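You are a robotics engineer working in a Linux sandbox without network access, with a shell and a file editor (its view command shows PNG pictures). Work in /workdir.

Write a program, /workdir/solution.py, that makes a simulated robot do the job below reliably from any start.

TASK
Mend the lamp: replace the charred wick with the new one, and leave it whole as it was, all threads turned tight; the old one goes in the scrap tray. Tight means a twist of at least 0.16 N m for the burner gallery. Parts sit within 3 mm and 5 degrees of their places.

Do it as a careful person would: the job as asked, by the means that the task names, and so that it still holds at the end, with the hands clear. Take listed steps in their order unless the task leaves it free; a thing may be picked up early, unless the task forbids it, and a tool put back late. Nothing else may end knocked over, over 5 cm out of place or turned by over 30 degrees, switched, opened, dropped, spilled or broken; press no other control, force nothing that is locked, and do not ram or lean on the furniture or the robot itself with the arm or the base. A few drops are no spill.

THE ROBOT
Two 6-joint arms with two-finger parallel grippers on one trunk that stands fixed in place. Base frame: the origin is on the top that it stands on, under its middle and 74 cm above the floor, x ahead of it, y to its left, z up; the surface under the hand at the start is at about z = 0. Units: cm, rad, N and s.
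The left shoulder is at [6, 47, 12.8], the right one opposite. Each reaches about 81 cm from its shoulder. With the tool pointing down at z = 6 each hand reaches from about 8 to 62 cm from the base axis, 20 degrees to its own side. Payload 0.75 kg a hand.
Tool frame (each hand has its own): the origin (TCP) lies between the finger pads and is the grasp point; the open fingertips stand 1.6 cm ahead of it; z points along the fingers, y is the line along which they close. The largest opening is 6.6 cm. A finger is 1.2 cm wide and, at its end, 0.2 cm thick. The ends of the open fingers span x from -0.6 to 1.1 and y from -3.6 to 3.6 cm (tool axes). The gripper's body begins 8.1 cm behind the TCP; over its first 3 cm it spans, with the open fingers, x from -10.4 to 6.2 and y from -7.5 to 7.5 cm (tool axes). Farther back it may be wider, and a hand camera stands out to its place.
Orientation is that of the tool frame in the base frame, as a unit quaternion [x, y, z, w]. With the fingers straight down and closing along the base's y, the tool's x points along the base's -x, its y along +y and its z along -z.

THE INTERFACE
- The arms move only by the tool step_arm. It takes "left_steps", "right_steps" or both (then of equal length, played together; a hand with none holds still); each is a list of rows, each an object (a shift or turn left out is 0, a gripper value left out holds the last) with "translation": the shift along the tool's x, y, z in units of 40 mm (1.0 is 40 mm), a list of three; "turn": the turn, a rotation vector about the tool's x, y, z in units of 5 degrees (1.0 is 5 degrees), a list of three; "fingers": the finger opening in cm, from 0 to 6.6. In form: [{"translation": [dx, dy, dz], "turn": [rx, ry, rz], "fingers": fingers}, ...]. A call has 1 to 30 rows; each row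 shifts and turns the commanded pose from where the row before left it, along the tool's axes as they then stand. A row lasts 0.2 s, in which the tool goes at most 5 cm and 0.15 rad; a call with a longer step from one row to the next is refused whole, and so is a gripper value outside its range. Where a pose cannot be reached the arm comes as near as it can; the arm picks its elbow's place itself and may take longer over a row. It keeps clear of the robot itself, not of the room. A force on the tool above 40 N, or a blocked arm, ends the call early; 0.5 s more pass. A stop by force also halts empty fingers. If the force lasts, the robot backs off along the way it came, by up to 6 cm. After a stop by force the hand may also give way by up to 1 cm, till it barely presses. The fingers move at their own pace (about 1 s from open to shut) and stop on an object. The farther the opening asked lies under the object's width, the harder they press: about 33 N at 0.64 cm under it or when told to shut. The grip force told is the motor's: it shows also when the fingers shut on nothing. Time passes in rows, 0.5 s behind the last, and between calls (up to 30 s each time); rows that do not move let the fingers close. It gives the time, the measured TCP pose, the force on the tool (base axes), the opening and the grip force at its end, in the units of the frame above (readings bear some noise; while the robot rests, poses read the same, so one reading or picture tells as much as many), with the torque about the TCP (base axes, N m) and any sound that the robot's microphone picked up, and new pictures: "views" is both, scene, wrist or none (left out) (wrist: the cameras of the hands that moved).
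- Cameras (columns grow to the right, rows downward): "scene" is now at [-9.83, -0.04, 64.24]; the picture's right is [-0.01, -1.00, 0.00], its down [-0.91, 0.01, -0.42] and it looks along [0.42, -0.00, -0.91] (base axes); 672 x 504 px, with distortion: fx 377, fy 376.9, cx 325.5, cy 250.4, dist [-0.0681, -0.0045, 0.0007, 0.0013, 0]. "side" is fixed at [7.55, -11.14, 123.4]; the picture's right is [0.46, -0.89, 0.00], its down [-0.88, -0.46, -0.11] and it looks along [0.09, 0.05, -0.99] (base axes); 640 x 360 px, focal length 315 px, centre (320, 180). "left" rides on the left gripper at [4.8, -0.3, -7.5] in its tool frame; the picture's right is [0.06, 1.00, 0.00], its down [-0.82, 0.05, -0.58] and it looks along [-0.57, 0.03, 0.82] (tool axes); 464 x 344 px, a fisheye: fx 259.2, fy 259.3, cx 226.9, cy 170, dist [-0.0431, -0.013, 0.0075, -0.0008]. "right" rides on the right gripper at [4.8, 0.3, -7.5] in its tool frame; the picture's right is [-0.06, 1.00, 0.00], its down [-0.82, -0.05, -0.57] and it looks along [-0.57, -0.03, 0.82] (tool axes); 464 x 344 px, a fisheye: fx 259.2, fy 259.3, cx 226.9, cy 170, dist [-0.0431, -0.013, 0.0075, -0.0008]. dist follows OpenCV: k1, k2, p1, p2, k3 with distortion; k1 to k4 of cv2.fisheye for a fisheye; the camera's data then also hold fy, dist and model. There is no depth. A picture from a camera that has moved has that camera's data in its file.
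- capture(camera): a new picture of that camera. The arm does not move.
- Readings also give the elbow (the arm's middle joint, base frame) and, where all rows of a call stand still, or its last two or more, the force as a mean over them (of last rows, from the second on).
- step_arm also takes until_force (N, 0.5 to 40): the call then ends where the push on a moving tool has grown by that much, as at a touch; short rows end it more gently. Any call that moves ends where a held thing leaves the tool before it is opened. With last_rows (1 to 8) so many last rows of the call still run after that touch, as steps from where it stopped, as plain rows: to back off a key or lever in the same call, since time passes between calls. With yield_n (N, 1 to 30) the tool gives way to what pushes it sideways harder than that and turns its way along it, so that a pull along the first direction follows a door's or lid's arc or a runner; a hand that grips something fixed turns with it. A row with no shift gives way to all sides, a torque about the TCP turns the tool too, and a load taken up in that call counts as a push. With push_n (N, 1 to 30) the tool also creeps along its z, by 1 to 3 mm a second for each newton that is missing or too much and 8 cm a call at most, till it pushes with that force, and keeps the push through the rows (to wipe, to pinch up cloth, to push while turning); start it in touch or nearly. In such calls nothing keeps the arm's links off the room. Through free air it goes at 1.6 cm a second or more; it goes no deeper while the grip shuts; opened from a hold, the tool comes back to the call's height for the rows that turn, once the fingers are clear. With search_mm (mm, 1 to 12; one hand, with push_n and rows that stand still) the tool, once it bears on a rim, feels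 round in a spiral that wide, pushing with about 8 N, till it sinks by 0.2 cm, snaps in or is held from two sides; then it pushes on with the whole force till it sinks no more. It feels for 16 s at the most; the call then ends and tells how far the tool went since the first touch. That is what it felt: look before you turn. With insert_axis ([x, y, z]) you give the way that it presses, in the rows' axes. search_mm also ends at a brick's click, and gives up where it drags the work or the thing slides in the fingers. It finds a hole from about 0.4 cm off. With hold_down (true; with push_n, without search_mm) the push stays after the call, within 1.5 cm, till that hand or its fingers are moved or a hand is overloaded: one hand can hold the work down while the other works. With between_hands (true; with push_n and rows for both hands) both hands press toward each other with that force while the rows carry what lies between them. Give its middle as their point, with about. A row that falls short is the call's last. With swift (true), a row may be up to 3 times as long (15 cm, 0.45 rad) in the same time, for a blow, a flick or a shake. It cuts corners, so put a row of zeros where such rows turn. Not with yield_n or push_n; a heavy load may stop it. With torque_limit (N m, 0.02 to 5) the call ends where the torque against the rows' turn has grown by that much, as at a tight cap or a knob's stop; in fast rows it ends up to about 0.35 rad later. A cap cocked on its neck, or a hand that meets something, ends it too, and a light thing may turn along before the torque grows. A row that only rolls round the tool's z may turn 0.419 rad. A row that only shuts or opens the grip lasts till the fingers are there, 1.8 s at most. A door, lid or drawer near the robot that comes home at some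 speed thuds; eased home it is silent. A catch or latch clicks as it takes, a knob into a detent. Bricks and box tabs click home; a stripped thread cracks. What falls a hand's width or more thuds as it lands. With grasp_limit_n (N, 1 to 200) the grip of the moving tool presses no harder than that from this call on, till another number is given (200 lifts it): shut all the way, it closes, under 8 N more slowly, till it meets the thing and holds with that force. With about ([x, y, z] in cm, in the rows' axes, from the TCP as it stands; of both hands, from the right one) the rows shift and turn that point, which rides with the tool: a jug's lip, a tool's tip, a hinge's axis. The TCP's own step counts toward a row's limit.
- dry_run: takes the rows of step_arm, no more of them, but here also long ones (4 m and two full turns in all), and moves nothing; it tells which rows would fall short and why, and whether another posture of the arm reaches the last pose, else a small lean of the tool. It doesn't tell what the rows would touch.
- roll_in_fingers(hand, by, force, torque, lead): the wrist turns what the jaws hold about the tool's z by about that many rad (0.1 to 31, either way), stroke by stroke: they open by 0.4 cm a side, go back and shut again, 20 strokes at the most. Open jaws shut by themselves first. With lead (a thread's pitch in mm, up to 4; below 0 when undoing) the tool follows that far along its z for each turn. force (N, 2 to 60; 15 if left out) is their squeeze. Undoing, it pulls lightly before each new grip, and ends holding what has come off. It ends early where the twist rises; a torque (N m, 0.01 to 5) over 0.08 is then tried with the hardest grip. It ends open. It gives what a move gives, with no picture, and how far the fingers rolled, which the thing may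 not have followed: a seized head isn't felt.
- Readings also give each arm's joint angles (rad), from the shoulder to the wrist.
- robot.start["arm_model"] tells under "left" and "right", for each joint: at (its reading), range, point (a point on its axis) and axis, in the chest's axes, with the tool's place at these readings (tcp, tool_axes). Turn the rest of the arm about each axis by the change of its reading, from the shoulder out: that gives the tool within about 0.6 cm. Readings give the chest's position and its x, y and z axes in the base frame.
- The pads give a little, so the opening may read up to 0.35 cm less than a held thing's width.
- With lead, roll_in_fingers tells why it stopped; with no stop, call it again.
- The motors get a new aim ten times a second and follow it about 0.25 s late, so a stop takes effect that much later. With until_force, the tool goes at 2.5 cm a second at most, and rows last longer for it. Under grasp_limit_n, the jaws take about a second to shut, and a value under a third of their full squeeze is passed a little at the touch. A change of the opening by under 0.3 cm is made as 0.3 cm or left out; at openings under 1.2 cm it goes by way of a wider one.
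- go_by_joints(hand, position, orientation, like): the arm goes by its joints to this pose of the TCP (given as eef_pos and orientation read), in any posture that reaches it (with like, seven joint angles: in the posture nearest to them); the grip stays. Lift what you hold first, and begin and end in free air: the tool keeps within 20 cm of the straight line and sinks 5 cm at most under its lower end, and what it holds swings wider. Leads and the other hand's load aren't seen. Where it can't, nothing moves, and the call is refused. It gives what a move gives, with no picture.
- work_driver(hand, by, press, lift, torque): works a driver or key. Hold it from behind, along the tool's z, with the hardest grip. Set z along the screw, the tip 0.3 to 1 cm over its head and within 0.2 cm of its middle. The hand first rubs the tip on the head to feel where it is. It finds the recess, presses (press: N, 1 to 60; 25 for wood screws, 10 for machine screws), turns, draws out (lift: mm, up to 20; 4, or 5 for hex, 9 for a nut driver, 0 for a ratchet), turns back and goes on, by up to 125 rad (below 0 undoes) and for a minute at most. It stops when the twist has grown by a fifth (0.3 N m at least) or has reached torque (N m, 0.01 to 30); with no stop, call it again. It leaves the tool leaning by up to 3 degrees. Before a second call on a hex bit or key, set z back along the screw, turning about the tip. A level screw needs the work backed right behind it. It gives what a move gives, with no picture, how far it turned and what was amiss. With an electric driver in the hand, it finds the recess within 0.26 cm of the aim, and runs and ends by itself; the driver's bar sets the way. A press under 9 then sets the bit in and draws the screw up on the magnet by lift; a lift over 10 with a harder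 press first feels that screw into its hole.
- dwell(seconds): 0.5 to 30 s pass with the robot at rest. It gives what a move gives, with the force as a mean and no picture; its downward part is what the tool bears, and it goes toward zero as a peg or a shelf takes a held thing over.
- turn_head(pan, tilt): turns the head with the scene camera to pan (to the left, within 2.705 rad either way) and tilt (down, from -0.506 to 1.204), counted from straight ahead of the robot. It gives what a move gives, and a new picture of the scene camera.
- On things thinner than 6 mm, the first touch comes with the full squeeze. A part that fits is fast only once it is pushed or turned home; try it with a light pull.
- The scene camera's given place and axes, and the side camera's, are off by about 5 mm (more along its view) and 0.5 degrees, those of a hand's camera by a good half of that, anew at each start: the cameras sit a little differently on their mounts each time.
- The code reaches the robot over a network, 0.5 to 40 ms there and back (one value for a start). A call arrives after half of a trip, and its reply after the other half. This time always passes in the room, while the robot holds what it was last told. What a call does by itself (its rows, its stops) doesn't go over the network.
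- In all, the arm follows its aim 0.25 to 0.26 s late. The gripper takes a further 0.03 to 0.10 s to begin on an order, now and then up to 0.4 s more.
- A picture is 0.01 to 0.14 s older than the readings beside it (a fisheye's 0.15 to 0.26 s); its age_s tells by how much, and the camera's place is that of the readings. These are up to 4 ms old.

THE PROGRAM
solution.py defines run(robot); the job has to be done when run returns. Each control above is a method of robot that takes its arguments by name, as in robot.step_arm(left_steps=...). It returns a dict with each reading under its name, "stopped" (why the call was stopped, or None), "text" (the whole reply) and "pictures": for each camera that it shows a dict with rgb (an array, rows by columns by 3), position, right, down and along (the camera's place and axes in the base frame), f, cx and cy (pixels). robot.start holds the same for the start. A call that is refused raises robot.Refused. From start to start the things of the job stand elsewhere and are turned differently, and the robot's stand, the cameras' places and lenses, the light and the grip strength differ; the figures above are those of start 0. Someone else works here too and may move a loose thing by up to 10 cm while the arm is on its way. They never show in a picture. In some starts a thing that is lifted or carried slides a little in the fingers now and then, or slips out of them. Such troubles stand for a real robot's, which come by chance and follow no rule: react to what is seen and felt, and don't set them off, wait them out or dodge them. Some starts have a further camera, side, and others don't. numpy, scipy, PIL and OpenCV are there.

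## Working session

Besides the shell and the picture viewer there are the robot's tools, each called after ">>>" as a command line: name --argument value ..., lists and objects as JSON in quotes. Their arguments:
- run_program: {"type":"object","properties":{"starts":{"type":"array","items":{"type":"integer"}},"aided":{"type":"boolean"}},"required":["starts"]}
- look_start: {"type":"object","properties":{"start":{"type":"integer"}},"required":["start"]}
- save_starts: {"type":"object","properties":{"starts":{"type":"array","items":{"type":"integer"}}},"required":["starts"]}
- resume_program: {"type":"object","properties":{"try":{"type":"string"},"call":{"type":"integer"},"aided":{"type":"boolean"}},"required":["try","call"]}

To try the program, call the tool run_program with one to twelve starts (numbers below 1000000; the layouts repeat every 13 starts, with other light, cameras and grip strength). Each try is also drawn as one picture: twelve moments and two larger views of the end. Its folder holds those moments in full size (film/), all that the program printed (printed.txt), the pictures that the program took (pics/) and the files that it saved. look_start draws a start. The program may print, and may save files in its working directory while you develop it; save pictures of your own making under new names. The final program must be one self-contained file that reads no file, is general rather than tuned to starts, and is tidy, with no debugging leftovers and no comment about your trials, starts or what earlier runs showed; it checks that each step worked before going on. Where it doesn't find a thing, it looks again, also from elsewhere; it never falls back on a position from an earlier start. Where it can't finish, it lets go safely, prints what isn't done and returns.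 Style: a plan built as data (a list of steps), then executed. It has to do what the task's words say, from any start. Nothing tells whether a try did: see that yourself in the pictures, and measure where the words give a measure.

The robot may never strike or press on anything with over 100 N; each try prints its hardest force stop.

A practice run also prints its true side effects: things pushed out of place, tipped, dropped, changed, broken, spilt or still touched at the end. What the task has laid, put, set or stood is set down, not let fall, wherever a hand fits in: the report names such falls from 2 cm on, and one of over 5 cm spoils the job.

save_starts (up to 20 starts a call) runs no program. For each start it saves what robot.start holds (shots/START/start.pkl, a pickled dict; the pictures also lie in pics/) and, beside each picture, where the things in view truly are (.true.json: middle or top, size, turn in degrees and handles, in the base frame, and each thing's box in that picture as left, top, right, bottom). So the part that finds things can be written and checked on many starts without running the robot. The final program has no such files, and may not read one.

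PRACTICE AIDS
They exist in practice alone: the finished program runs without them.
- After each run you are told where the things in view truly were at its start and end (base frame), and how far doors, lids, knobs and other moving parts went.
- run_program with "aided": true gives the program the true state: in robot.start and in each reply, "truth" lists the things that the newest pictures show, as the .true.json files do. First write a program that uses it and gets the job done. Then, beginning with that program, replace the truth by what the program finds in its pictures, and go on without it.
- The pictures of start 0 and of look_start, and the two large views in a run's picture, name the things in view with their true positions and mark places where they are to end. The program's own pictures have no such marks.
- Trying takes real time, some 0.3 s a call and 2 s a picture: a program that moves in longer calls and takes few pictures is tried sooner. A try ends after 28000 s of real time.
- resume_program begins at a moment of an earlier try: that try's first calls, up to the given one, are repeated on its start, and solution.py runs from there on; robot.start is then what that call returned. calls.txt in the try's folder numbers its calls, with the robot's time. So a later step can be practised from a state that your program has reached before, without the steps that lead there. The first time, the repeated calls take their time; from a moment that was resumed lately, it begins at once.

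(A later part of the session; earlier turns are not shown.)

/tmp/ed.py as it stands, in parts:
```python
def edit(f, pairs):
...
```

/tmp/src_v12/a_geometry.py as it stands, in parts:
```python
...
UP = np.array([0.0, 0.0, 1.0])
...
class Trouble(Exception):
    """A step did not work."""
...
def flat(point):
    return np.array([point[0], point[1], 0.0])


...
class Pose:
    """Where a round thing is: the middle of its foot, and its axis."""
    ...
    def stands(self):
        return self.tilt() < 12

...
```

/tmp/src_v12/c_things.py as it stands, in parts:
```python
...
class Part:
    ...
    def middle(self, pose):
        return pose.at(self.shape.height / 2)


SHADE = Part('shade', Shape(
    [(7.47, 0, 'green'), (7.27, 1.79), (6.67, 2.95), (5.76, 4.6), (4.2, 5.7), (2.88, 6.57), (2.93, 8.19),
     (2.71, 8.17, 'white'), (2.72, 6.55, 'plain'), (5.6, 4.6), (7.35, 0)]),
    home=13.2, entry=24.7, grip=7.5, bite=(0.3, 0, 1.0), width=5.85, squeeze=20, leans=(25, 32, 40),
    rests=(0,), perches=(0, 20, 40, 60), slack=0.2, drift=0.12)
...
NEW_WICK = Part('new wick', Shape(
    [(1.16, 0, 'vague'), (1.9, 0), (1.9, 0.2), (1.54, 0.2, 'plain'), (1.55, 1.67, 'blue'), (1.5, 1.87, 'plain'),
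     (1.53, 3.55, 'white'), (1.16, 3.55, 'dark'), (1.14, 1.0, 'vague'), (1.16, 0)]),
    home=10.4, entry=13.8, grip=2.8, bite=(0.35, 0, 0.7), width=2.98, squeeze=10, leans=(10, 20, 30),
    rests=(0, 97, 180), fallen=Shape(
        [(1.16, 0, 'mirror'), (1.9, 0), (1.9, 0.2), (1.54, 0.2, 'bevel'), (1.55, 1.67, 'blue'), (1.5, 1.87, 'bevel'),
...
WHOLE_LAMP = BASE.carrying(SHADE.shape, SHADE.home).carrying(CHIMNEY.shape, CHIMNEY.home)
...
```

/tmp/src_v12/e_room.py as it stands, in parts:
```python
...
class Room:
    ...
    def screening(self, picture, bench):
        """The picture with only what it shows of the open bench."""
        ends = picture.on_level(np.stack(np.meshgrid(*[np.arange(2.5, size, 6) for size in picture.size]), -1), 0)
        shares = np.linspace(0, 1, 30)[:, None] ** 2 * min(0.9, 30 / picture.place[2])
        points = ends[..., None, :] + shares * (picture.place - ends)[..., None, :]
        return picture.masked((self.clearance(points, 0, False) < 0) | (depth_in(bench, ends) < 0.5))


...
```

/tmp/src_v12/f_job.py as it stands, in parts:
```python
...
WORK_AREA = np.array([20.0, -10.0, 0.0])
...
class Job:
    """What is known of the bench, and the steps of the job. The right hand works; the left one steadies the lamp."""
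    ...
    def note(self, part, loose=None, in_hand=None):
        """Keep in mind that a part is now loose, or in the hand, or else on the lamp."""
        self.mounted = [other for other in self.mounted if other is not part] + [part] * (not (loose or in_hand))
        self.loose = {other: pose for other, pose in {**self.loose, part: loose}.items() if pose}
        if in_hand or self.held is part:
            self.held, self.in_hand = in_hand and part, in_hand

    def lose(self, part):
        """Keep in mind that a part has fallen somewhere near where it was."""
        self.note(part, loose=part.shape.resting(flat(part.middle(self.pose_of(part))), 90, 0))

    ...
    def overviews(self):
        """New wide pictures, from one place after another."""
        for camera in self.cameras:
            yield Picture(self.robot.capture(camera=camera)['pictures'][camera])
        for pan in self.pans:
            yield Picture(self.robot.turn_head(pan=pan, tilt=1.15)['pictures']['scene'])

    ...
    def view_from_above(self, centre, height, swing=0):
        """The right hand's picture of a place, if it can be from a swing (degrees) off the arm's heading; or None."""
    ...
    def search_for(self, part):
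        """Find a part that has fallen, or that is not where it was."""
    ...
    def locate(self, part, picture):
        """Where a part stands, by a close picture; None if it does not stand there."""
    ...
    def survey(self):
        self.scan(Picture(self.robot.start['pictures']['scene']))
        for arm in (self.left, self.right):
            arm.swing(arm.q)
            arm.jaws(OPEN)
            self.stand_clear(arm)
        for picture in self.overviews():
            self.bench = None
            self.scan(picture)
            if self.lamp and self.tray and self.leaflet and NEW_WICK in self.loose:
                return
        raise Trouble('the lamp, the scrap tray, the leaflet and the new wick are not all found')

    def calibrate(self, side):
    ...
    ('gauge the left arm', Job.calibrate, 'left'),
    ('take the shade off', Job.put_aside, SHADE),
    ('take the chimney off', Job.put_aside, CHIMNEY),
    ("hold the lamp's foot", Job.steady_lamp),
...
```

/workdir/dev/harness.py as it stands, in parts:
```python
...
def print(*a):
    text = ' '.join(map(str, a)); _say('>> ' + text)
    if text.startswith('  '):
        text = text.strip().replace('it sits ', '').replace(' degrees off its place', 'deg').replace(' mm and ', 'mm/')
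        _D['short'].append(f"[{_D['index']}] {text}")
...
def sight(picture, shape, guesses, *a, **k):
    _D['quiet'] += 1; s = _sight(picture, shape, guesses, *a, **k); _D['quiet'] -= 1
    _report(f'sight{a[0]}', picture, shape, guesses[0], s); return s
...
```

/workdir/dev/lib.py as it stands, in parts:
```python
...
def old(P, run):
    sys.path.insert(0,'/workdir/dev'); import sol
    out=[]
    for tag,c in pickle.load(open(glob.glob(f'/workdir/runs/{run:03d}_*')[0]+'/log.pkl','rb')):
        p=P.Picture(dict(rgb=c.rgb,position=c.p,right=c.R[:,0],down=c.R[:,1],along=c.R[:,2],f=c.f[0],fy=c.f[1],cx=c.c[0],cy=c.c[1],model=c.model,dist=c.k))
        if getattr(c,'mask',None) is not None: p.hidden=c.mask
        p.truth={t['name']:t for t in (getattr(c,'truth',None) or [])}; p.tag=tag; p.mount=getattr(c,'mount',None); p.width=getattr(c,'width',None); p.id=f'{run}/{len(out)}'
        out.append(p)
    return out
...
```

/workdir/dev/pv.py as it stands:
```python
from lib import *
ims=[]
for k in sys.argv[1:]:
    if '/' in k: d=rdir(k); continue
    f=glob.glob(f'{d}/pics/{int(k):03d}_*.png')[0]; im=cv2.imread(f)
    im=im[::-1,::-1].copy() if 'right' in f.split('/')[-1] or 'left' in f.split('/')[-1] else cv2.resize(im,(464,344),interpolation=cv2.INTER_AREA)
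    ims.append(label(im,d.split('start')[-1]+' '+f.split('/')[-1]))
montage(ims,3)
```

```bash
cd /workdir; sed -n 420,517p src/f_job.py; sed -n 610,743p src/f_job.py; sed -n 782,792p src/f_job.py; cat dev/mk.sh
```

```text
            raise Trouble(f'the {part.name} is no longer before the fingers')
        arm.move(place, frame, pace=0.5, within=0.1)
        arm.jaws(0, part.squeeze)
        self.grade, self.gripped = grade, arm.opening
        if arm.opening < 0.9 or (abs(arm.opening - part.width) > 0.45 and grade != LYING):
            if part in self.mounted and part is not GALLERY:
                self.lose(part)
            raise Trouble(f'the jaws read {arm.opening} cm on the {part.name}')

    def let_go(self):
        arm = self.right
        arm.relax()
        arm.jaws(OPEN)
        place, frame = arm.pose()
        arm.move(place - 2.5 * frame[:, 2], frame, pace=0.5)
        arm.move(place - STAND_OFF * frame[:, 2], frame)

    def pull(self, most):
        """Draw upward with a force that grows to so many newtons; tells whether the gripped part came free."""
        arm = self.right
        arm.heard, (place, frame) = '', arm.pose()
        for force in np.arange(4.5, most, 1.5):
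            arm.press(place + 0.04 * force * UP, frame, 0.5 * force * UP)
            if arm.pose()[0][2] > place[2] + 0.5 or arm.force[2] < -35:
                break
        if arm.heard or (arm.pose()[0][2] > place[2] + 0.5 and arm.force[2] > -15):
            return True
        arm.move(place, frame, pace=0.3, learn=False)
        return False

    def lift(self, part, pose, most=32):
        """Lift the gripped part from that pose till it is clear; tells whether it came."""
        arm = self.right
        place, frame = arm.pose()
        if pose.stands() and norm(flat(pose.foot - self.lamp.foot)) < 3 and not self.pull(most):
            self.note(part)
            return False
        self.note(part, in_hand=pose.into(place, frame))
        lowest = balls_of(part.shape, pose)[:, 2].min() - self.lamp.foot[2]
        rise = max(part.entry + 1.5 - lowest, 1) if lowest > 5 else 2.5
        for height in np.linspace(0, rise, int(rise / 2.6) + 2)[1:]:
            if place[2] + height > arm.pose()[0][2]:
                arm.move(place + height * UP, frame, pace=0.5, within=0.2)
        self.see_held(arm.look())
        return True

    def fetch(self, part):
        """Take a part, wherever it is, and lift it clear. From a makeshift grip it is put down and taken anew."""
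        for _ in range(5):
            if self.held is not part:
                pose, frame, grade = self.approach(part)
                self.grip(part, pose, frame, grade)
                if not self.lift(part, pose):
                    raise Trouble(f'the {part.name} does not come off')
            if self.grade == PROPER:
                return
            self.put_held_down()
        raise Trouble(f'the {part.name} cannot be taken the right way')

    def set_down(self, spot, swing=0):
        """Rest the held part on a spot, by touch. How it sits in a makeshift grip is not known well."""
        arm, part, proper = self.right, self.held, self.grade == PROPER
        self.travel(arm, *self.hand_for(spot + 3.5 * UP, swing))
        self.see_held(arm.look())
        place, frame = self.hand_for(spot, swing)
        early, late = (1.2, 2.0) if proper else (3.0, max(place[2] - spot[2] - 1.8, 0.8))
        arm.move(place + (early + 0.3) * UP, frame, within=0.4)
        past = arm.feel_down(place, frame, 0.2 - early, late)
        if proper and not -early < past < late:
            raise Trouble(f'the {part.name} does not meet the bench where it should')
        self.note(part, loose=self.pose_of(part).moved(past * UP))
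        self.let_go()

    def put_held_down(self):
        if self.held:
            self.set_down(*self.free_spot())

    def line_up(self, part, aside):
        """Bring the held part over the lamp's axis, both measured in the same picture."""
        arm = self.right
        self.travel(arm, *self.hand_for(self.lamp.at(part.entry + 1.8)))
        for _ in range(3):
            picture = arm.look()
            self.see_held(picture)
            if part is not SHADE:
                self.see_lamp(arm, picture)
            place, frame = self.hand_for(self.lamp.at(part.entry + 1.5) + aside)
            off = norm(place - arm.pose()[0])
            arm.move(place, frame, pace=0.6, within=0.12)
            if off < 0.7:
                break

    def seat(self, part, aside):
        """Lower the held part onto its seat; where it catches, try again. The gallery first has to go over the wick."""
        arm, onto = self.right, self.offsets[NEW_WICK] if part is GALLERY else aside
        for nudge in NUDGES:
            self.line_up(part, onto + flat(nudge))
            over, seat = arm.pose(), self.seat_of(part).foot
    def steady_lamp(self):
        """Press the open left fingers on the lamp's foot, astride its stem, unless they still press there."""
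        arm = self.left
        if self.steadied and norm(self.steadied[0] - self.lamp.foot) < 0.8 and self.steadied[1] is arm.order:
            return
        self.free_lamp()
        for _ in range(2):
            place, frame = self.way_to_foot()
            self.travel(arm, place, frame)
            foot = self.see_lamp(arm, arm.look()).upright(4).foot
            if norm(foot - self.lamp.foot) < 2.5:
                break
            self.lamp = Pose(flat(foot), UP)
        place = foot + HOLD_HEIGHT * UP - HOLD_SHORT * flat(frame[:, 2]) / norm(frame[:2, 2]) - frame @ FINGERTIP
        self.steadied = (self.lamp.foot, None)
        arm.move(place + 0.5 * UP - 2.5 * frame[:, 2], frame, within=0.15)
        arm.move(place + 0.7 * UP, frame, pace=0.5, within=0.12)
        if abs(arm.feel_down(place, frame, -0.6, 0.8)) > 0.6:
            raise Trouble("the left fingers do not meet the lamp's foot")
        for share in (0.5, 0.8, 1.0):
            arm.press(arm.pose()[0] * UP + flat(place), frame, -share * HOLD_FORCE * UP)
        if arm.force[2] < 0.6 * HOLD_FORCE:
            raise Trouble("the left fingers do not press on the lamp's foot")
        self.steadied = (self.lamp.foot, arm.order)

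    def free_lamp(self):
        arm = self.left
        if self.steadied:
            self.steadied = None
            arm.relax()
            place, frame = arm.pose()
            arm.move(place + 0.5 * UP - 2.5 * frame[:, 2], frame, pace=0.5, learn=False)
            arm.move(place - 7 * frame[:, 2], frame)

    def leave_lamp(self):
        self.free_lamp()
        self.stand_clear(self.left)

    def put_aside(self, part):
        self.fetch(part)
        self.scan(next(self.overviews()))
        self.put_held_down()
        if not self.locate(part, self.right.look()):
            raise Trouble(f'the {part.name} does not stand where it was put')

    def unscrew(self, part):
        """Turn the gallery off its thread, and lift it."""
        while part in self.mounted:
            if self.unwound > 360 * (THREAD_TURNS + 4):
                raise Trouble('the gallery does not come off its thread')
            turn_to = self.stroke(-1)
            for angle in [10, 20] + list(range(30, 2 * STROKE + 1, 30)):
                if turn_to(angle) > 1.2:
                    raise Trouble('the gallery resists')
            pose = Pose(self.right.pose()[0] - part.grip * UP, UP)
            if self.unwound < 360 * THREAD_TURNS + 60 or not self.lift(part, pose, 12):
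                self.let_go()

    def scrap(self, part):
        """Stand a part in the middle of the scrap tray, unless it is seen in the tray."""
        for _ in range(3):
            picture = None if self.held else self.view_tray()
            if part in self.loose and not self.locate(part, picture):
                self.search_for(part)
            if part in self.loose and norm(flat(part.middle(self.loose[part])) - self.tray[0]) < 5:
                return
            self.fetch(part)
            self.scan(next(self.overviews()))
            self.set_down(self.tray[0] + TRAY_FLOOR * UP)
        raise Trouble(f'the {part.name} is not seen in the scrap tray')

    def put_on(self, part):
        """Seat a part on the lamp and measure how it sits; if badly, seat it anew."""
        aside = -part.drift * level(self.right.chain.heading(self.lamp.foot))
        for _ in range(3):
            self.fetch(part)
            if part is GALLERY:
                self.unwound = 360 * THREAD_TURNS
            if part is SPREADER:
                self.steady_lamp()
            self.seat(part, aside)
            if part is SPREADER:
                self.snap_home()
            self.let_go()
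            off, tilt = self.misfit(part)
            self.offsets[part] = np.clip(flat(off), -0.15, 0.15)
            print(f'  it sits {10 * norm(off):.1f} mm and {tilt:.1f} degrees off its place')
            if norm(off) < part.slack and tilt < 3:
                return
            aside -= np.clip(flat(off), -0.25, 0.25)
        if norm(off) > 0.3 or tilt > 5:
            raise Trouble(f'the {part.name} does not sit in its place')

    def tighten(self, part):
        """Screw the gallery down till the twist has grown by TIGHT over what it takes to run."""
        running, twist = [], 0.0
        while twist < TIGHT:
            if self.unwound < -360 * 3:
                raise Trouble('the gallery does not get tight')
            turn_to, angle = self.stroke(1), 0
            while angle < 2 * STROKE and twist < TIGHT:
                free_step = 5 if self.unwound < 150 else 10
                angle += 1 if twist > 0.18 else 2 if twist > 0.1 or angle < 10 else free_step
                running.append(turn_to(angle))
                twist = running[-1] - np.clip(np.median(running), 0.1, 0.2)
            self.let_go()
        early, self.unwound = self.unwound > 360, 0.0
        off, tilt = self.misfit(part)
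        print(f'  the twist is {twist:.2f} N m; it sits {10 * norm(off):.1f} mm and {tilt:.1f} degrees off its place')
        if early or norm(off) > 0.3 or tilt > 5:
            raise Trouble('the gallery has stuck before its seat')

    def finish(self):
        self.stand_clear(self.right)

    # ------------------------------------------------------------ troubles

    def recover(self):
        """After a trouble: get the right hand free, trust its grip no more, and look the bench over."""
        arm, part = self.right, self.held
        arm.relax()
        if self.has_dropped():
            self.lose(part)
        self.grade = max(self.grade, STANDING)
        if not (self.held and self.lift(part, self.pose_of(part))) and arm.opening < OPEN - 0.2:
            self.let_go()
        if self.steadied:
            self.steadied = (self.lamp.foot, None)
        if arm.adrift:
            self.stand_clear(arm)
            arm.swing(arm.order)
        self.scan(next(self.overviews()))


def carry_out(job, title, action, *arguments):
    """Do one step, with fresh attempts where it fails; tells whether it is done."""
    print(title)
    for _ in range(ATTEMPTS):
        if tried(job, action, *arguments):
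            return True
        tried(job, Job.recover)
    return False


def run(robot):
#!/bin/bash
# usage: [EXTRA=file] mk.sh [final | RESUME-path|- [LAST [VERBOSE]]]
cd /workdir
if [ "$1" = final ]; then cat src/*.py > solution.py; exit; fi
R=None; [ -n "$1" ] && [ "$1" != - ] && R="'/workdir/runs/$1'"
{ cat src/*.py; echo; echo "RESUME, LAST, VERBOSE = $R, ${2:-None}, ${3:-0}"; cat dev/harness.py; [ -n "$EXTRA" ] && cat $EXTRA; } > solution.py
python -c "import ast;ast.parse(open('solution.py').read())"
```

```bash
cd /workdir/dev; grep -n "def screening" -A22 ../src/e_room.py; cat harness.py | head -90; cat > /tmp/e.py <<'EOF'
import sys; sys.path.insert(0,'/workdir/dev')
from ed import edit
edit('/workdir/src/f_job.py',[
("""            if self.lamp and self.tray and self.leaflet and NEW_WICK in self.loose:
                return
        raise Trouble('the lamp, the scrap tray, the leaflet and the new wick are not all found')
""","""            if self.lamp and self.tray and self.leaflet:
                return
        raise Trouble('the lamp, the scrap tray and the leaflet are not all found')
"""),
("""    def steady_lamp(self):
""","""    def make_sure_of(self, part):
        \"\"\"Unless a loose part was seen clearly, look from close by at its likeliest places, then all over the bench.\"\"\"
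        if part in self.loose and self.loose[part].stands():
            return
        room, lamp = self.room(self.right, ['lamp', part]), [(WHOLE_LAMP, self.lamp)]
        hunches = [sight(room.screening(picture, self.bench), part.shape, [Pose(WORK_AREA, UP)], 42, lamp, tilt=0.3)
                   for picture in self.overviews()]
        for hunch in sorted(hunches, key=lambda hunch: -hunch.share * hunch.count ** 0.3):
            self.note(part, loose=Pose(flat(part.middle(hunch)), UP))
            picture = self.view_from_above(self.loose[part].foot, 12)
            if picture and self.locate(part, picture):
                return
        self.lose(part)
        self.search_for(part)

    def steady_lamp(self):
"""),
("""    ('take the shade off', Job.put_aside, SHADE),
""","""    ('make sure of the new wick', Job.make_sure_of, NEW_WICK),
    ('take the shade off', Job.put_aside, SHADE),
""")])
EOF
cat ed.py; python /tmp/e.py; awk 'length>120' ../src/*.py
```

```text
57:    def screening(self, picture, bench):
58-        """The picture with only what it shows of the open bench."""
59-        ends = picture.on_level(np.stack(np.meshgrid(*[np.arange(2.5, size, 6) for size in picture.size]), -1), 0)
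60-        shares = np.linspace(0, 1, 30)[:, None] ** 2 * min(0.9, 30 / picture.place[2])
61-        points = ends[..., None, :] + shares * (picture.place - ends)[..., None, :]
62-        return picture.masked((self.clearance(points, 0, False) < 0) | (depth_in(bench, ends) < 0.5))
63-
64-
65-def waypoints(chain, ends):
66-    """Three sets of postures on a grid round the ends, with the tool held as at either end, or halfway."""
67-    places = chain.pose(ends)[0]
68-    headings, reaches = chain.heading(places), norm(flat(chain.shoulder) - places * [1, 1, 0], axis=1)
69-    grid = np.stack(np.meshgrid(np.r_[headings, headings.min() - 14:headings.max() + 15:10], np.r_[reaches, 22:57:7],
70-                                np.r_[places[:, 2] + 2, 12:45:5]), -1).reshape(-1, 3)
71-    stops = flat(chain.shoulder) + [reach * level(heading) + height * UP for heading, reach, height in grid]
72-    for model in np.linspace(*ends, 3):
73-        place, frame = chain.pose(model)
74-        swing = np.radians(grid[:, :1] - chain.heading(place))
75-        q, miss = chain.solve(stops, turn_by(swing * UP) @ frame, model + chain.sense * swing * np.eye(6)[0])
76-        yield q[(miss < 0.3) & (np.abs(q[:, 4]) > 1.5 * STRAIGHT)]
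77-
78-
79-def shortest_route(sets, free):


# ======================= dev harness (not part of the final program) =======================
import pickle, sys, types, io, traceback, builtins, time as _time
np.set_printoptions(precision=2, suppress=True, linewidth=220)
_m = types.ModuleType('prog'); sys.modules['prog'] = _m
for _k, _c in list(globals().items()):
    if isinstance(_c, type) and _c.__module__ == __name__:
        _c.__module__ = 'prog'; setattr(_m, _k, _c)
_PARTS = {p.name: p for p in (SHADE, CHIMNEY, SPREADER, GALLERY, OLD_WICK, NEW_WICK)}
_TN = {'shade': 'lamp shade', 'chimney': 'lamp chimney'}
_D = dict(pics=[], moves=[], step='', truth={}, quiet=0, text=[], index=0, short=[], wide=[])
def _say(text): _D['text'].append(text)
def print(*a):
    text = ' '.join(map(str, a)); _say('>> ' + text)
    if text.startswith('  '):
        text = text.strip().replace('it sits ', '').replace(' degrees off its place', 'deg').replace(' mm and ', 'mm/')
        _D['short'].append(f"[{_D['index']}] {text}")
class _Robot:
    def __init__(self, robot, n): self._r, self.n, self.start, self.Refused = robot, n, robot.start, robot.Refused
    def __getattr__(self, k):
        if k.startswith('_'): raise AttributeError(k)
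        def call(**kw):
            self.n += 1
            r = getattr(self._r, k)(**kw); _D['r'] = r
            if r.get('pictures'): _D['truth'] = {t['name']: t for t in r.get('truth') or []}
            if r.get('stopped') or r.get('heard'): _say(f"     [{self.n}] t={r.get('t')} {k} stopped={r.get('stopped')} heard={r.get('heard')}")
            if STOP_AT_DROP and 'left the tool' in str(r.get('stopped')) and not _D.get('dropped'):
                _D['dropped'] = r; raise _Dropped()
            return r
        return call
class _Dropped(BaseException): pass
STOP_AT_DROP = False
def _after_drop(job):
    r = _D['dropped']; job.right.read(r); job.left.read(r); part = job.held; _D['step'] = 'drop'
    b = io.BytesIO(); _P(b).dump(job); pickle.dump((job.robot.n, _D['index'], b.getvalue()), open('state_drop.pkl', 'wb'))
    where = job.pose_of(part).foot if part else job.right.pose()[0]
    print(f"  DROP {part and part.name} at call {job.robot.n} foot {where} lamp {job.lamp.foot}")
    job.right.look(); job.held = None; job.right.jaws(OPEN)
    job.leave_lamp(); job.view_from_above(flat(where), 24)
    t = part and _D['truth'].get(_TN.get(part.name, part.name)); print('  lies', t and (t['centre'], t['tilt']))
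    if t: job.view_from_above(flat(t['centre']), t['centre'][2] + 16)
    job.stand_clear(job.right); list(job.overviews())
def _name(shape):
    return 'lamp' if shape in (BASE, WHOLE_LAMP) else 'holder' if shape is HOLDER else next((p.name for p in _PARTS.values() if shape in (p.shape, p.fallen)), '?')
def _report(kind, picture, shape, pose, s):
    n = _name(shape); t = _D['truth'].get('lamp base' if n == 'lamp' else _TN.get(n, n)); h = 7 if n == 'lamp' else shape.height/2
    tr = f" | err {s.at(h)-t['centre']} true tilt {t['tilt']}" if t and 'centre' in t else ''
    _say(f"     {kind} #{len(_D['pics'])-1} {n}: at {s.at(h)} moved {s.at(h)-pose.at(h)} tilt {np.degrees(s.axis[:2])} n={s.count} share={s.share:.2f}{tr}")
    if _D['pics'] and picture.rgb is _D['pics'][-1]['pic'].rgb: _D['pics'][-1]['fits'].append((n, shape is WHOLE_LAMP, s, picture.place, picture.frame))
_sight, _fit = sight, fit_shape
def sight(picture, shape, guesses, *a, **k):
    _D['quiet'] += 1; s = _sight(picture, shape, guesses, *a, **k); _D['quiet'] -= 1
    _report(f'sight{a[0]}', picture, shape, guesses[0], s); return s
def fit_shape(picture, shape, pose, *a, **k):
    s = _fit(picture, shape, pose, *a, **k)
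    if not _D['quiet']: _report('fit', picture, shape, pose, s)
    return s
_pattern = find_pattern
def find_pattern(*a):
    r = _pattern(*a); t = _D['truth'].get('scrap tray') if a[1] is TRAY_PATTERN else None
    _say(f"     pattern {'tray' if a[1] is TRAY_PATTERN else 'leaflet'} {float(r[0]):.2f} {r[1]} {r[2]}" + (f" | err {(r[1]-t['centre'])[:2]} yaw {t.get('yaw')}" if t else '')); return r
def _wrap(cls, name, after):
    f = getattr(cls, name)
    def g(self, *a, **k):
        r = f(self, *a, **k); after(self, r, *a, **k); return r
    setattr(cls, name, g)
def _keep(pic, side, tool=None, mount=None):
    job = _D['job']
    _D['pics'].append(dict(pic=copy.copy(pic), side=side, step=_D['step'], truth=_D['truth'], fits=[], tool=tool, mount=mount, call=job.robot.n,
                           held=job.held and job.held.name, mounted=[p.name for p in job.mounted]))
_wrap(Arm, 'look', lambda s, pic: _keep(pic, s.side, s.pose(), s.mount))
_overviews = Job.overviews
def _overviews_logged(self):
    for pic in _overviews(self):
        _keep(pic, 'wide'); yield pic
Job.overviews = _overviews_logged
_wrap(Arm, 'move', lambda s, r, place, *a, **k: VERBOSE and _say(f"     [{s.robot.n}] {s.side} move {place} err {(s.pose()[0]-place)*10} mm F {s.force}"))
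_wrap(Arm, 'jaws', lambda s, r, *a: _say(f"     [{s.robot.n}] {s.side} jaws {a} -> {s.opening} F {s.force}"))
_wrap(Arm, 'feel_down', lambda s, r, goal, frame, *a: _say(f"     [{s.robot.n}] {s.side} feel {a} past {r:.2f} off {(s.pose()[0]-goal+r*UP)*10} mm F {s.force} w {s.opening}"))
_wrap(Arm, 'press', lambda s, r, place, frame, force: _say(f"     [{s.robot.n}] {s.side} press {force[2]:.1f} at {s.pose()[0]} off {(s.pose()[0]-place)*10} mm turn {np.degrees(turn_of(s.pose()[1] @ frame.T))} F {s.force} w {s.opening}"))
_wrap(Arm, 'calibrate', lambda s, r, *a: _say(f"     calib {np.degrees(s.errors)} {r}"))
_wrap(Arm, 'find_mount', lambda s, r, *a: _say(f"     mount {s.mount[0]}"))
_wrap(Job, 'way_to', lambda s, r, part, pose, *a: a or _say(f"     way {part.name} at {pose.foot} axis {pose.axis} grade {r[0]} z {None if r[1] is None else r[1][:, 2]}"))
def _logged(name):
    f = globals()[name]
    def g(pictures, shape, *a):
        _D['quiet'] += 1; score, pose = f(pictures, shape, *a); _D['quiet'] -= 1
        n = _name(shape); t = next((p['truth'][_TN.get(n, n)] for p in _D['pics'][:-4:-1] if _TN.get(n, n) in p['truth']), None); c = pose.at(shape.height / 2)
        _say(f"     {name} #{len(_D['pics'])-1} {n}: score {score:.2f} at {c} axis {pose.axis} tilt {pose.tilt():.0f}" + (f" | err {c-t['centre']} true tilt {t['tilt']}" if t else ''))
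def edit(f, pairs):
    p='/workdir/src/'+f; s=open(p).read()
    for a,b in pairs:
        if isinstance(a,tuple):
            i=s.index(a[0]); j=s.index(a[1],i); s=s[:i]+b+s[j:]
        else:
            assert s.count(a)==1,(f,a,s.count(a)); s=s.replace(a,b)
    open(p,'w').write(s)
Traceback (most recent call last):
  File "/tmp/e.py", line 3, in <module>
    edit('/workdir/src/f_job.py',[
    ~~~~^^^^^^^^^^^^^^^^^^^^^^^^^^
    ("""            if self.lamp and self.tray and self.leaflet and NEW_WICK in self.loose:
    ^^^^^^^^^^^^^^^^^^^^^^^^^^^^^^^^^^^^^^^^^^^^^^^^^^^^^^^^^^^^^^^^^^^^^^^^^^^^^^^^^^^^^^^
    ...<26 lines>...
        ('take the shade off', Job.put_aside, SHADE),
        ^^^^^^^^^^^^^^^^^^^^^^^^^^^^^^^^^^^^^^^^^^^^^
    """)])
    ^^^^^^
  File "/workdir/dev/ed.py", line 2, in edit
    p='/workdir/src/'+f; s=open(p).read()
                           ~~~~^^^
FileNotFoundError: [Errno 2] No such file or directory: '/workdir/src//workdir/src/f_job.py'
```

```bash
cd /workdir; sed -i "s#edit('/workdir/src/f_job.py'#edit('f_job.py'#" /tmp/e.py; python /tmp/e.py; awk 'length>120' src/*.py
sed -i 's|"""Unless a loose part was seen clearly, look from close by at its likeliest places, then all over the bench."""|"""Unless a loose part was seen clearly, look closely at its likeliest places, then all over the bench."""|' src/f_job.py; awk 'length>120' src/*.py | wc -l
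cat > /tmp/x13.py <<'EOF'

_sure = Job.make_sure_of
_view = Job.view_from_above
def _v(self, centre, *a):
    p = _view(self, centre, *a); print('   view', np.round(centre, 1), a, p is not None); return p
Job.view_from_above = _v
def _forced(self, part):
    print('   had', part in self.loose and np.round(self.loose[part].foot, 1))
    self.loose.pop(part, None)
    _sure(self, part)
    print('   got', np.round(self.loose[part].foot, 1), np.round(self.loose[part].axis, 2))
PLAN = PLAN[:2] + [('make sure', _forced, NEW_WICK), ('stand clear', Job.finish)]
EOF
cat src/*.py /tmp/x13.py > solution.py; python -m py_compile solution.py
```

```text
0
```

>>> run_program --starts '[162,159,160,161,163,164,165,166,167,168,169,170]' --aided true

```text
start 162: the program ran to its end; ended at 94 s after 31 calls; force stops 0; side effects: none; picture: runs/083_start162/film.png
truly, at the start (base frame, cm): lamp base middle [16.2, -2.9, 7.0], turned -82.0 degrees; new wick middle [-3.1, -12.8, 1.8], turned -106.0 degrees; lamp chimney middle [16.2, -2.9, 17.9], turned -82.0 degrees; lamp shade middle [16.2, -2.9, 17.3], turned -82.0 degrees; burner gallery middle [16.2, -2.9, 11.2], turned -82.0 degrees; flame spreader middle [16.2, -2.9, 13.9], turned -82.0 degrees; scrap top [12.3, -20.6, 0.4], turned -91.0 degrees; leaflet middle [40.1, -37.0, 13.3], turned -71.0 degrees; scrap tray middle [12.3, -20.6, 1.1], turned -91.0 degrees; wooden holder middle [12.5, 26.7, 0.8], turned -71.0 degrees
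truly, at the end (base frame, cm): lamp base middle [16.2, -2.9, 7.0], turned -82.0 degrees; new wick middle [-3.1, -12.8, 1.8], turned -106.0 degrees; lamp chimney middle [16.2, -2.9, 17.9], turned -82.0 degrees; lamp shade middle [16.2, -2.9, 17.3], turned -82.0 degrees; burner gallery middle [16.2, -2.9, 11.2], turned -82.0 degrees; flame spreader middle [16.2, -2.9, 13.9], turned -82.0 degrees; scrap top [12.3, -20.6, 0.4], turned -91.0 degrees; leaflet middle [40.1, -37.0, 13.3], turned -71.0 degrees; wooden holder middle [12.5, 26.7, 0.8], turned -71.0 degrees
find the things
gauge the right arm
make sure
   had False
   view [ -4. -13.   0.] (12,) True
   got [ -3.8 -13.2   0.1] [0. 0. 1.]
stand clear
The lamp is mended.

start 159: the program ran to its end; ended at 108 s after 33 calls; force stops 0; side effects: none; picture: runs/083_start159/film.png
truly, at the start (base frame, cm): lamp base middle [19.1, -0.7, 7.0], turned -73.0 degrees; new wick middle [1.4, -8.6, 1.8], turned -101.0 degrees; lamp chimney middle [19.1, -0.7, 17.9], turned -73.0 degrees; lamp shade middle [19.1, -0.7, 17.3], turned -73.0 degrees; flame spreader middle [19.1, -0.7, 13.9], turned -73.0 degrees; scrap top [12.9, -20.6, 0.4], turned -107.0 degrees; leaflet middle [39.9, -39.5, 13.3], turned -87.0 degrees; scrap tray middle [12.9, -20.6, 1.1], turned -107.0 degrees; wooden holder middle [13.3, 26.4, 0.8], turned -114.0 degrees
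truly, at the end (base frame, cm): lamp base middle [19.1, -0.7, 7.0], turned -73.0 degrees; new wick middle [1.4, -8.6, 1.8], turned -101.0 degrees; lamp chimney middle [19.1, -0.7, 17.9], turned -73.0 degrees; lamp shade middle [19.1, -0.7, 17.3], turned -73.0 degrees; flame spreader middle [19.1, -0.7, 13.9], turned -73.0 degrees; scrap top [12.9, -20.6, 0.4], turned -107.0 degrees; leaflet middle [39.9, -39.5, 13.3], turned -87.0 degrees; wooden holder middle [13.3, 26.4, 0.8], turned -114.0 degrees
find the things
gauge the right arm
make sure
   had [ 1.6 -8.   0. ]
   view [ 1.8 -8.1  0. ] (12,) True
   got [ 1.4 -8.3 -0.1] [0. 0. 1.]
stand clear
The lamp is mended.

start 160: the program ran to its end; ended at 111 s after 33 calls; force stops 0; side effects: none; picture: runs/083_start160/film.png
truly, at the start (base frame, cm): lamp base middle [17.7, 0.9, 7.0], turned -81.0 degrees; new wick middle [2.1, -14.4, 1.8], turned -80.0 degrees; lamp chimney middle [17.7, 0.9, 17.9], turned -81.0 degrees; lamp shade middle [17.7, 0.9, 17.3], turned -81.0 degrees; burner gallery middle [17.7, 0.9, 11.2], turned -81.0 degrees; flame spreader middle [17.7, 0.9, 13.9], turned -81.0 degrees; scrap top [21.6, -20.9, 0.4], turned -111.0 degrees; leaflet middle [43.4, -36.0, 13.3], turned -90.0 degrees; scrap tray middle [21.6, -20.9, 1.1], turned -111.0 degrees
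truly, at the end (base frame, cm): lamp base middle [17.7, 0.9, 7.0], turned -81.0 degrees; new wick middle [2.1, -14.4, 1.8], turned -80.0 degrees; lamp chimney middle [17.7, 0.9, 17.9], turned -81.0 degrees; lamp shade middle [17.7, 0.9, 17.3], turned -81.0 degrees; burner gallery middle [17.7, 0.9, 11.2], turned -81.0 degrees; flame spreader middle [17.7, 0.9, 13.9], turned -81.0 degrees; scrap top [21.6, -20.9, 0.4], turned -111.0 degrees; leaflet middle [43.4, -36.0, 13.3], turned -90.0 degrees; scrap tray middle [21.6, -20.9, 1.1], turned -111.0 degrees
find the things
gauge the right arm
make sure
   had [  2.1 -14.6   0. ]
   view [  2.  -14.5   0. ] (12,) True
   got [  1.8 -14.4   0.1] [0. 0. 1.]
stand clear
The lamp is mended.

start 161: the program ran to its end; ended at 119 s after 34 calls; force stops 0; side effects: none; picture: runs/083_start161/film.png
truly, at the start (base frame, cm): lamp base middle [16.0, 3.3, 7.0], turned -95.0 degrees; new wick middle [0.8, -15.4, 1.8], turned -84.0 degrees; lamp chimney middle [16.0, 3.3, 17.9], turned -95.0 degrees; lamp shade middle [16.0, 3.3, 17.3], turned -95.0 degrees; burner gallery middle [16.0, 3.3, 11.2], turned -95.0 degrees; flame spreader middle [16.0, 3.3, 13.9], turned -95.0 degrees; scrap top [14.1, -19.5, 0.4], turned -61.0 degrees; scrap tray middle [14.1, -19.5, 1.1], turned -61.0 degrees; leaflet middle [39.4, -35.1, 13.3], turned -103.0 degrees; wooden holder middle [16.4, 31.2, 0.8], turned -94.0 degrees
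truly, at the end (base frame, cm): lamp base middle [16.0, 3.3, 7.0], turned -95.0 degrees; new wick middle [0.8, -15.4, 1.8], turned -84.0 degrees; lamp chimney middle [16.0, 3.3, 17.9], turned -95.0 degrees; lamp shade middle [16.0, 3.3, 17.3], turned -95.0 degrees; burner gallery middle [16.0, 3.3, 11.2], turned -95.0 degrees; flame spreader middle [16.0, 3.3, 13.9], turned -95.0 degrees; scrap top [14.1, -19.5, 0.4], turned -61.0 degrees; leaflet middle [39.4, -35.1, 13.3], turned -103.0 degrees; wooden holder middle [16.4, 31.2, 0.8], turned -94.0 degrees
find the things
gauge the right arm
make sure
   had [  1.1 -15.    0. ]
   view [  1.1 -15.1   0. ] (12,) True
   got [  0.7 -15.5   0.1] [0. 0. 1.]
stand clear
The lamp is mended.

start 163: the program ran to its end; ended at 109 s after 34 calls; force stops 0; side effects: none; picture: runs/083_start163/film.png
truly, at the start (base frame, cm): lamp base middle [16.2, -9.6, 7.0], turned -75.0 degrees; new wick middle [-3.7, -19.5, 1.8], turned -102.0 degrees; lamp chimney middle [16.2, -9.6, 17.9], turned -75.0 degrees; lamp shade middle [16.2, -9.6, 17.3], turned -75.0 degrees; burner gallery middle [16.2, -9.6, 11.2], turned -75.0 degrees; flame spreader middle [16.2, -9.6, 13.9], turned -75.0 degrees; scrap top [12.9, -30.7, 0.4], turned -102.0 degrees; leaflet middle [47.0, -36.1, 13.3], turned -81.0 degrees; scrap tray middle [12.9, -30.7, 1.1], turned -102.0 degrees
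truly, at the end (base frame, cm): lamp base middle [16.2, -9.6, 7.0], turned -75.0 degrees; new wick middle [-3.7, -19.5, 1.8], turned -102.0 degrees; lamp chimney middle [16.2, -9.6, 17.9], turned -75.0 degrees; lamp shade middle [16.2, -9.6, 17.3], turned -75.0 degrees; burner gallery middle [16.2, -9.6, 11.2], turned -75.0 degrees; flame spreader middle [16.2, -9.6, 13.9], turned -75.0 degrees; scrap top [12.9, -30.7, 0.4], turned -102.0 degrees; leaflet middle [47.0, -36.1, 13.3], turned -81.0 degrees; scrap tray middle [12.9, -30.7, 1.1], turned -102.0 degrees
find the things
gauge the right arm
make sure
   had [ -3.2 -19.8   0. ]
   view [ -3.2 -19.5   0. ] (12,) True
   got [ -3.5 -19.5   0.3] [0. 0. 1.]
stand clear
The lamp is mended.

start 164: the program ran to its end; ended at 126 s after 36 calls; force stops 0; side effects: none; picture: runs/083_start164/film.png
truly, at the start (base frame, cm): lamp base middle [17.4, 2.5, 7.0], turned -109.0 degrees; new wick middle [-2.7, -14.2, 1.8], turned -124.0 degrees; lamp chimney middle [17.4, 2.5, 17.9], turned -109.0 degrees; lamp shade middle [17.4, 2.5, 17.3], turned -109.0 degrees; burner gallery middle [17.4, 2.5, 11.2], turned -109.0 degrees; flame spreader middle [17.4, 2.5, 13.9], turned -109.0 degrees; scrap top [19.4, -19.3, 0.4], turned -76.0 degrees; scrap tray middle [19.4, -19.3, 1.1], turned -76.0 degrees; leaflet middle [40.7, -38.4, 13.3], turned -96.0 degrees; wooden holder middle [-3.2, 15.0, 0.8], turned -65.0 degrees
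truly, at the end (base frame, cm): lamp base middle [17.4, 2.5, 7.0], turned -109.0 degrees; new wick middle [-2.7, -14.2, 1.8], turned -124.0 degrees; lamp chimney middle [17.4, 2.5, 17.9], turned -109.0 degrees; lamp shade middle [17.4, 2.5, 17.3], turned -109.0 degrees; burner gallery middle [17.4, 2.5, 11.2], turned -109.0 degrees; flame spreader middle [17.4, 2.5, 13.9], turned -109.0 degrees; scrap top [19.4, -19.3, 0.4], turned -76.0 degrees; leaflet middle [40.7, -38.4, 13.3], turned -96.0 degrees
find the things
gauge the right arm
make sure
   had [ -3.1 -13.3   0. ]
   view [ -3.1 -13.3   0. ] (12,) True
   got [ -3.  -14.6   0.2] [0. 0. 1.]
stand clear
The lamp is mended.

start 165: the program ran to its end; ended at 107 s after 32 calls; force stops 0; side effects: none; picture: runs/083_start165/film.png
truly, at the start (base frame, cm): lamp base middle [18.7, -0.7, 7.0], turned -67.0 degrees; new wick middle [-0.5, -9.8, 1.8], turned -117.0 degrees; lamp chimney middle [18.7, -0.7, 17.9], turned -67.0 degrees; lamp shade middle [18.7, -0.7, 17.3], turned -67.0 degrees; burner gallery middle [18.7, -0.7, 11.2], turned -67.0 degrees; flame spreader middle [18.7, -0.7, 13.9], turned -67.0 degrees; scrap top [12.5, -23.3, 0.4], turned -81.0 degrees; leaflet middle [40.4, -39.0, 13.3], turned -80.0 degrees; scrap tray middle [12.5, -23.3, 1.1], turned -81.0 degrees
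truly, at the end (base frame, cm): lamp base middle [18.7, -0.7, 7.0], turned -67.0 degrees; new wick middle [-0.5, -9.8, 1.8], turned -117.0 degrees; lamp chimney middle [18.7, -0.7, 17.9], turned -67.0 degrees; lamp shade middle [18.7, -0.7, 17.3], turned -67.0 degrees; burner gallery middle [18.7, -0.7, 11.2], turned -67.0 degrees; flame spreader middle [18.7, -0.7, 13.9], turned -67.0 degrees; scrap top [12.5, -23.3, 0.4], turned -81.0 degrees; leaflet middle [40.4, -39.0, 13.3], turned -80.0 degrees
find the things
gauge the right arm
make sure
   had [-0.1 -9.2  0. ]
   view [ 0.2 -9.3  0. ] (12,) True
   got [-0.7 -9.7 -0.1] [0. 0. 1.]
stand clear
The lamp is mended.

start 166: the program ran to its end; ended at 108 s after 34 calls; force stops 0; side effects: none; picture: runs/083_start166/film.png
truly, at the start (base frame, cm): lamp base middle [14.4, -5.5, 7.0], turned -89.0 degrees; new wick middle [-7.4, -9.3, 1.8], turned -106.0 degrees; lamp chimney middle [14.4, -5.5, 17.9], turned -89.0 degrees; lamp shade middle [14.4, -5.5, 17.3], turned -89.0 degrees; flame spreader middle [14.4, -5.5, 13.9], turned -89.0 degrees; scrap top [10.9, -26.6, 0.4], turned -98.0 degrees; leaflet middle [37.4, -34.9, 13.3], turned -94.0 degrees; scrap tray middle [10.9, -26.6, 1.1], turned -98.0 degrees
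truly, at the end (base frame, cm): lamp base middle [14.4, -5.5, 7.0], turned -89.0 degrees; new wick middle [-7.4, -9.3, 1.8], turned -106.0 degrees; lamp chimney middle [14.4, -5.5, 17.9], turned -89.0 degrees; lamp shade middle [14.4, -5.5, 17.3], turned -89.0 degrees; flame spreader middle [14.4, -5.5, 13.9], turned -89.0 degrees; scrap top [10.9, -26.6, 0.4], turned -98.0 degrees; leaflet middle [37.4, -34.9, 13.3], turned -94.0 degrees
find the things
gauge the right arm
make sure
   had [-7.1 -8.8  0. ]
   view [-7.3 -8.6  0. ] (12,) True
   got [-7.5 -9.2 -0. ] [0. 0. 1.]
stand clear
The lamp is mended.

start 167: the program ran to its end; ended at 100 s after 32 calls; force stops 0; side effects: none; picture: runs/083_start167/film.png
truly, at the start (base frame, cm): lamp base middle [16.4, -13.2, 7.0], turned -89.0 degrees; new wick middle [6.1, -25.1, 1.8], turned -91.0 degrees; lamp chimney middle [16.4, -13.2, 17.9], turned -89.0 degrees; lamp shade middle [16.4, -13.2, 17.3], turned -89.0 degrees; burner gallery middle [16.4, -13.2, 11.2], turned -89.0 degrees; flame spreader middle [16.4, -13.2, 13.9], turned -89.0 degrees; scrap top [19.0, -31.1, 0.4], turned -99.0 degrees; leaflet middle [43.7, -38.0, 13.3], turned -94.0 degrees; scrap tray middle [19.0, -31.1, 1.1], turned -99.0 degrees
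truly, at the end (base frame, cm): lamp base middle [16.4, -13.2, 7.0], turned -89.0 degrees; new wick middle [6.1, -25.1, 1.8], turned -91.0 degrees; lamp chimney middle [16.4, -13.2, 17.9], turned -89.0 degrees; lamp shade middle [16.4, -13.2, 17.3], turned -89.0 degrees; burner gallery middle [16.4, -13.2, 11.2], turned -89.0 degrees; flame spreader middle [16.4, -13.2, 13.9], turned -89.0 degrees; scrap top [19.0, -31.1, 0.4], turned -99.0 degrees; leaflet middle [43.7, -38.0, 13.3], turned -94.0 degrees; scrap tray middle [19.0, -31.1, 1.1], turned -99.0 degrees
find the things
gauge the right arm
make sure
   had [  6.8 -25.2   0. ]
   view [  6.7 -25.1   0. ] (12,) True
   got [  6.6 -24.7  -0. ] [0. 0. 1.]
stand clear
The lamp is mended.

start 168: the program ran to its end; ended at 111 s after 33 calls; force stops 0; side effects: none; picture: runs/083_start168/film.png
truly, at the start (base frame, cm): lamp base middle [18.4, 1.1, 7.0], turned -67.0 degrees; new wick middle [0.6, -18.5, 1.8], turned -81.0 degrees; lamp chimney middle [18.4, 1.1, 17.9], turned -67.0 degrees; lamp shade middle [18.4, 1.1, 17.3], turned -67.0 degrees; flame spreader middle [18.4, 1.1, 13.9], turned -67.0 degrees; scrap top [15.1, -20.6, 0.4], turned -64.0 degrees; leaflet middle [37.5, -37.7, 13.3], turned -97.0 degrees; scrap tray middle [15.1, -20.6, 1.1], turned -64.0 degrees
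truly, at the end (base frame, cm): lamp base middle [18.4, 1.1, 7.0], turned -67.0 degrees; new wick middle [0.6, -18.5, 1.8], turned -81.0 degrees; lamp chimney middle [18.4, 1.1, 17.9], turned -67.0 degrees; lamp shade middle [18.4, 1.1, 17.3], turned -67.0 degrees; flame spreader middle [18.4, 1.1, 13.9], turned -67.0 degrees; scrap top [15.1, -20.6, 0.4], turned -64.0 degrees; leaflet middle [37.5, -37.7, 13.3], turned -97.0 degrees
find the things
gauge the right arm
make sure
   had [  0.5 -17.9   0. ]
   view [  0.2 -17.9   0. ] (12,) True
   got [  0.5 -18.6  -0. ] [0. 0. 1.]
stand clear
The lamp is mended.

start 169: the program ran to its end; ended at 93 s after 29 calls; force stops 0; side effects: none; picture: runs/083_start169/film.png
truly, at the start (base frame, cm): lamp base middle [17.8, -1.2, 7.0], turned -109.0 degrees; new wick middle [1.2, -15.1, 1.8], turned -102.0 degrees; lamp chimney middle [17.8, -1.2, 17.9], turned -109.0 degrees; lamp shade middle [17.8, -1.2, 17.3], turned -109.0 degrees; burner gallery middle [17.8, -1.2, 11.2], turned -109.0 degrees; flame spreader middle [17.8, -1.2, 13.9], turned -109.0 degrees; scrap top [10.9, -23.5, 0.4], turned -89.0 degrees; leaflet middle [38.3, -39.1, 13.3], turned -102.0 degrees; scrap tray middle [10.9, -23.5, 1.1], turned -89.0 degrees
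truly, at the end (base frame, cm): lamp base middle [17.8, -1.2, 7.0], turned -109.0 degrees; new wick middle [1.2, -15.1, 1.8], turned -102.0 degrees; lamp chimney middle [17.8, -1.2, 17.9], turned -109.0 degrees; lamp shade middle [17.8, -1.2, 17.3], turned -109.0 degrees; burner gallery middle [17.8, -1.2, 11.2], turned -109.0 degrees; flame spreader middle [17.8, -1.2, 13.9], turned -109.0 degrees; scrap top [10.9, -23.5, 0.4], turned -89.0 degrees; leaflet middle [38.3, -39.1, 13.3], turned -102.0 degrees
find the things
gauge the right arm
make sure
   had [  2.2 -14.8   0. ]
   view [  1.5 -14.8   0. ] (12,) True
   got [  1.5 -14.5   0. ] [0. 0. 1.]
stand clear
The lamp is mended.

start 170: the program ran to its end; ended at 95 s after 31 calls; force stops 0; side effects: none; picture: runs/083_start170/film.png
truly, at the start (base frame, cm): lamp base middle [17.1, -6.9, 7.0], turned -99.0 degrees; new wick middle [-2.1, -18.0, 1.8], turned -76.0 degrees; lamp chimney middle [17.1, -6.9, 17.9], turned -99.0 degrees; lamp shade middle [17.1, -6.9, 17.3], turned -99.0 degrees; burner gallery middle [17.1, -6.9, 11.2], turned -99.0 degrees; flame spreader middle [17.1, -6.9, 13.9], turned -99.0 degrees; scrap top [21.6, -27.3, 0.4], turned -114.0 degrees; leaflet middle [45.0, -33.7, 13.3], turned -78.0 degrees; scrap tray middle [21.6, -27.3, 1.1], turned -114.0 degrees
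truly, at the end (base frame, cm): lamp base middle [17.1, -6.9, 7.0], turned -99.0 degrees; new wick middle [-2.1, -18.0, 1.8], turned -76.0 degrees; lamp chimney middle [17.1, -6.9, 17.9], turned -99.0 degrees; lamp shade middle [17.1, -6.9, 17.3], turned -99.0 degrees; burner gallery middle [17.1, -6.9, 11.2], turned -99.0 degrees; flame spreader middle [17.1, -6.9, 13.9], turned -99.0 degrees; scrap top [21.6, -27.3, 0.4], turned -114.0 degrees; leaflet middle [45.0, -33.7, 13.3], turned -78.0 degrees; scrap tray middle [21.6, -27.3, 1.1], turned -114.0 degrees
find the things
gauge the right arm
make sure
   had [ -1.6 -18.7   0. ]
   view [ -1.7 -18.6   0. ] (12,) True
   got [ -2.  -17.9   0. ] [0. 0. 1.]
stand clear
The lamp is mended.
```

```bash
cd /workdir; cp /tmp/solution_v12.py solution.py
```

```text
(no output)
```

```bash
cd /workdir; ls runs/082_start160/pics | grep png | tail -42 | tr '\n' ' '; grep -n -i "stop\|left the" runs/082_start160/calls.txt | tail; cd dev; python pv.py 82/160 $(ls ../runs/082_start160/pics | grep png | tail -30 | cut -d_ -f1 | awk 'NR%2==0' | sed 's/^0*//' | tr '\n' ' ')
```

```text
397_right.png 401_right.png 407_right.png 410_right.png 445_right.png 448_right.png 454_right.png 461_right.png 464_right.png 507_right.png 511_right.png 561_right.png 613_right.png 665_right.png 729_right.png 733_right.png 738_right.png 746_right.png 749_right.png 781_right.png 792_right.png 794_right.png 801_right.png 803_right.png 844_right.png 846_right.png 848_right.png 857_right.png 874_scene.png 877_right.png 879_right.png 881_right.png 883_right.png 885_right.png 887_right.png 889_right.png 891_right.png 893_right.png 903_right.png 906_right.png 983_right.png 985_right.png 
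```

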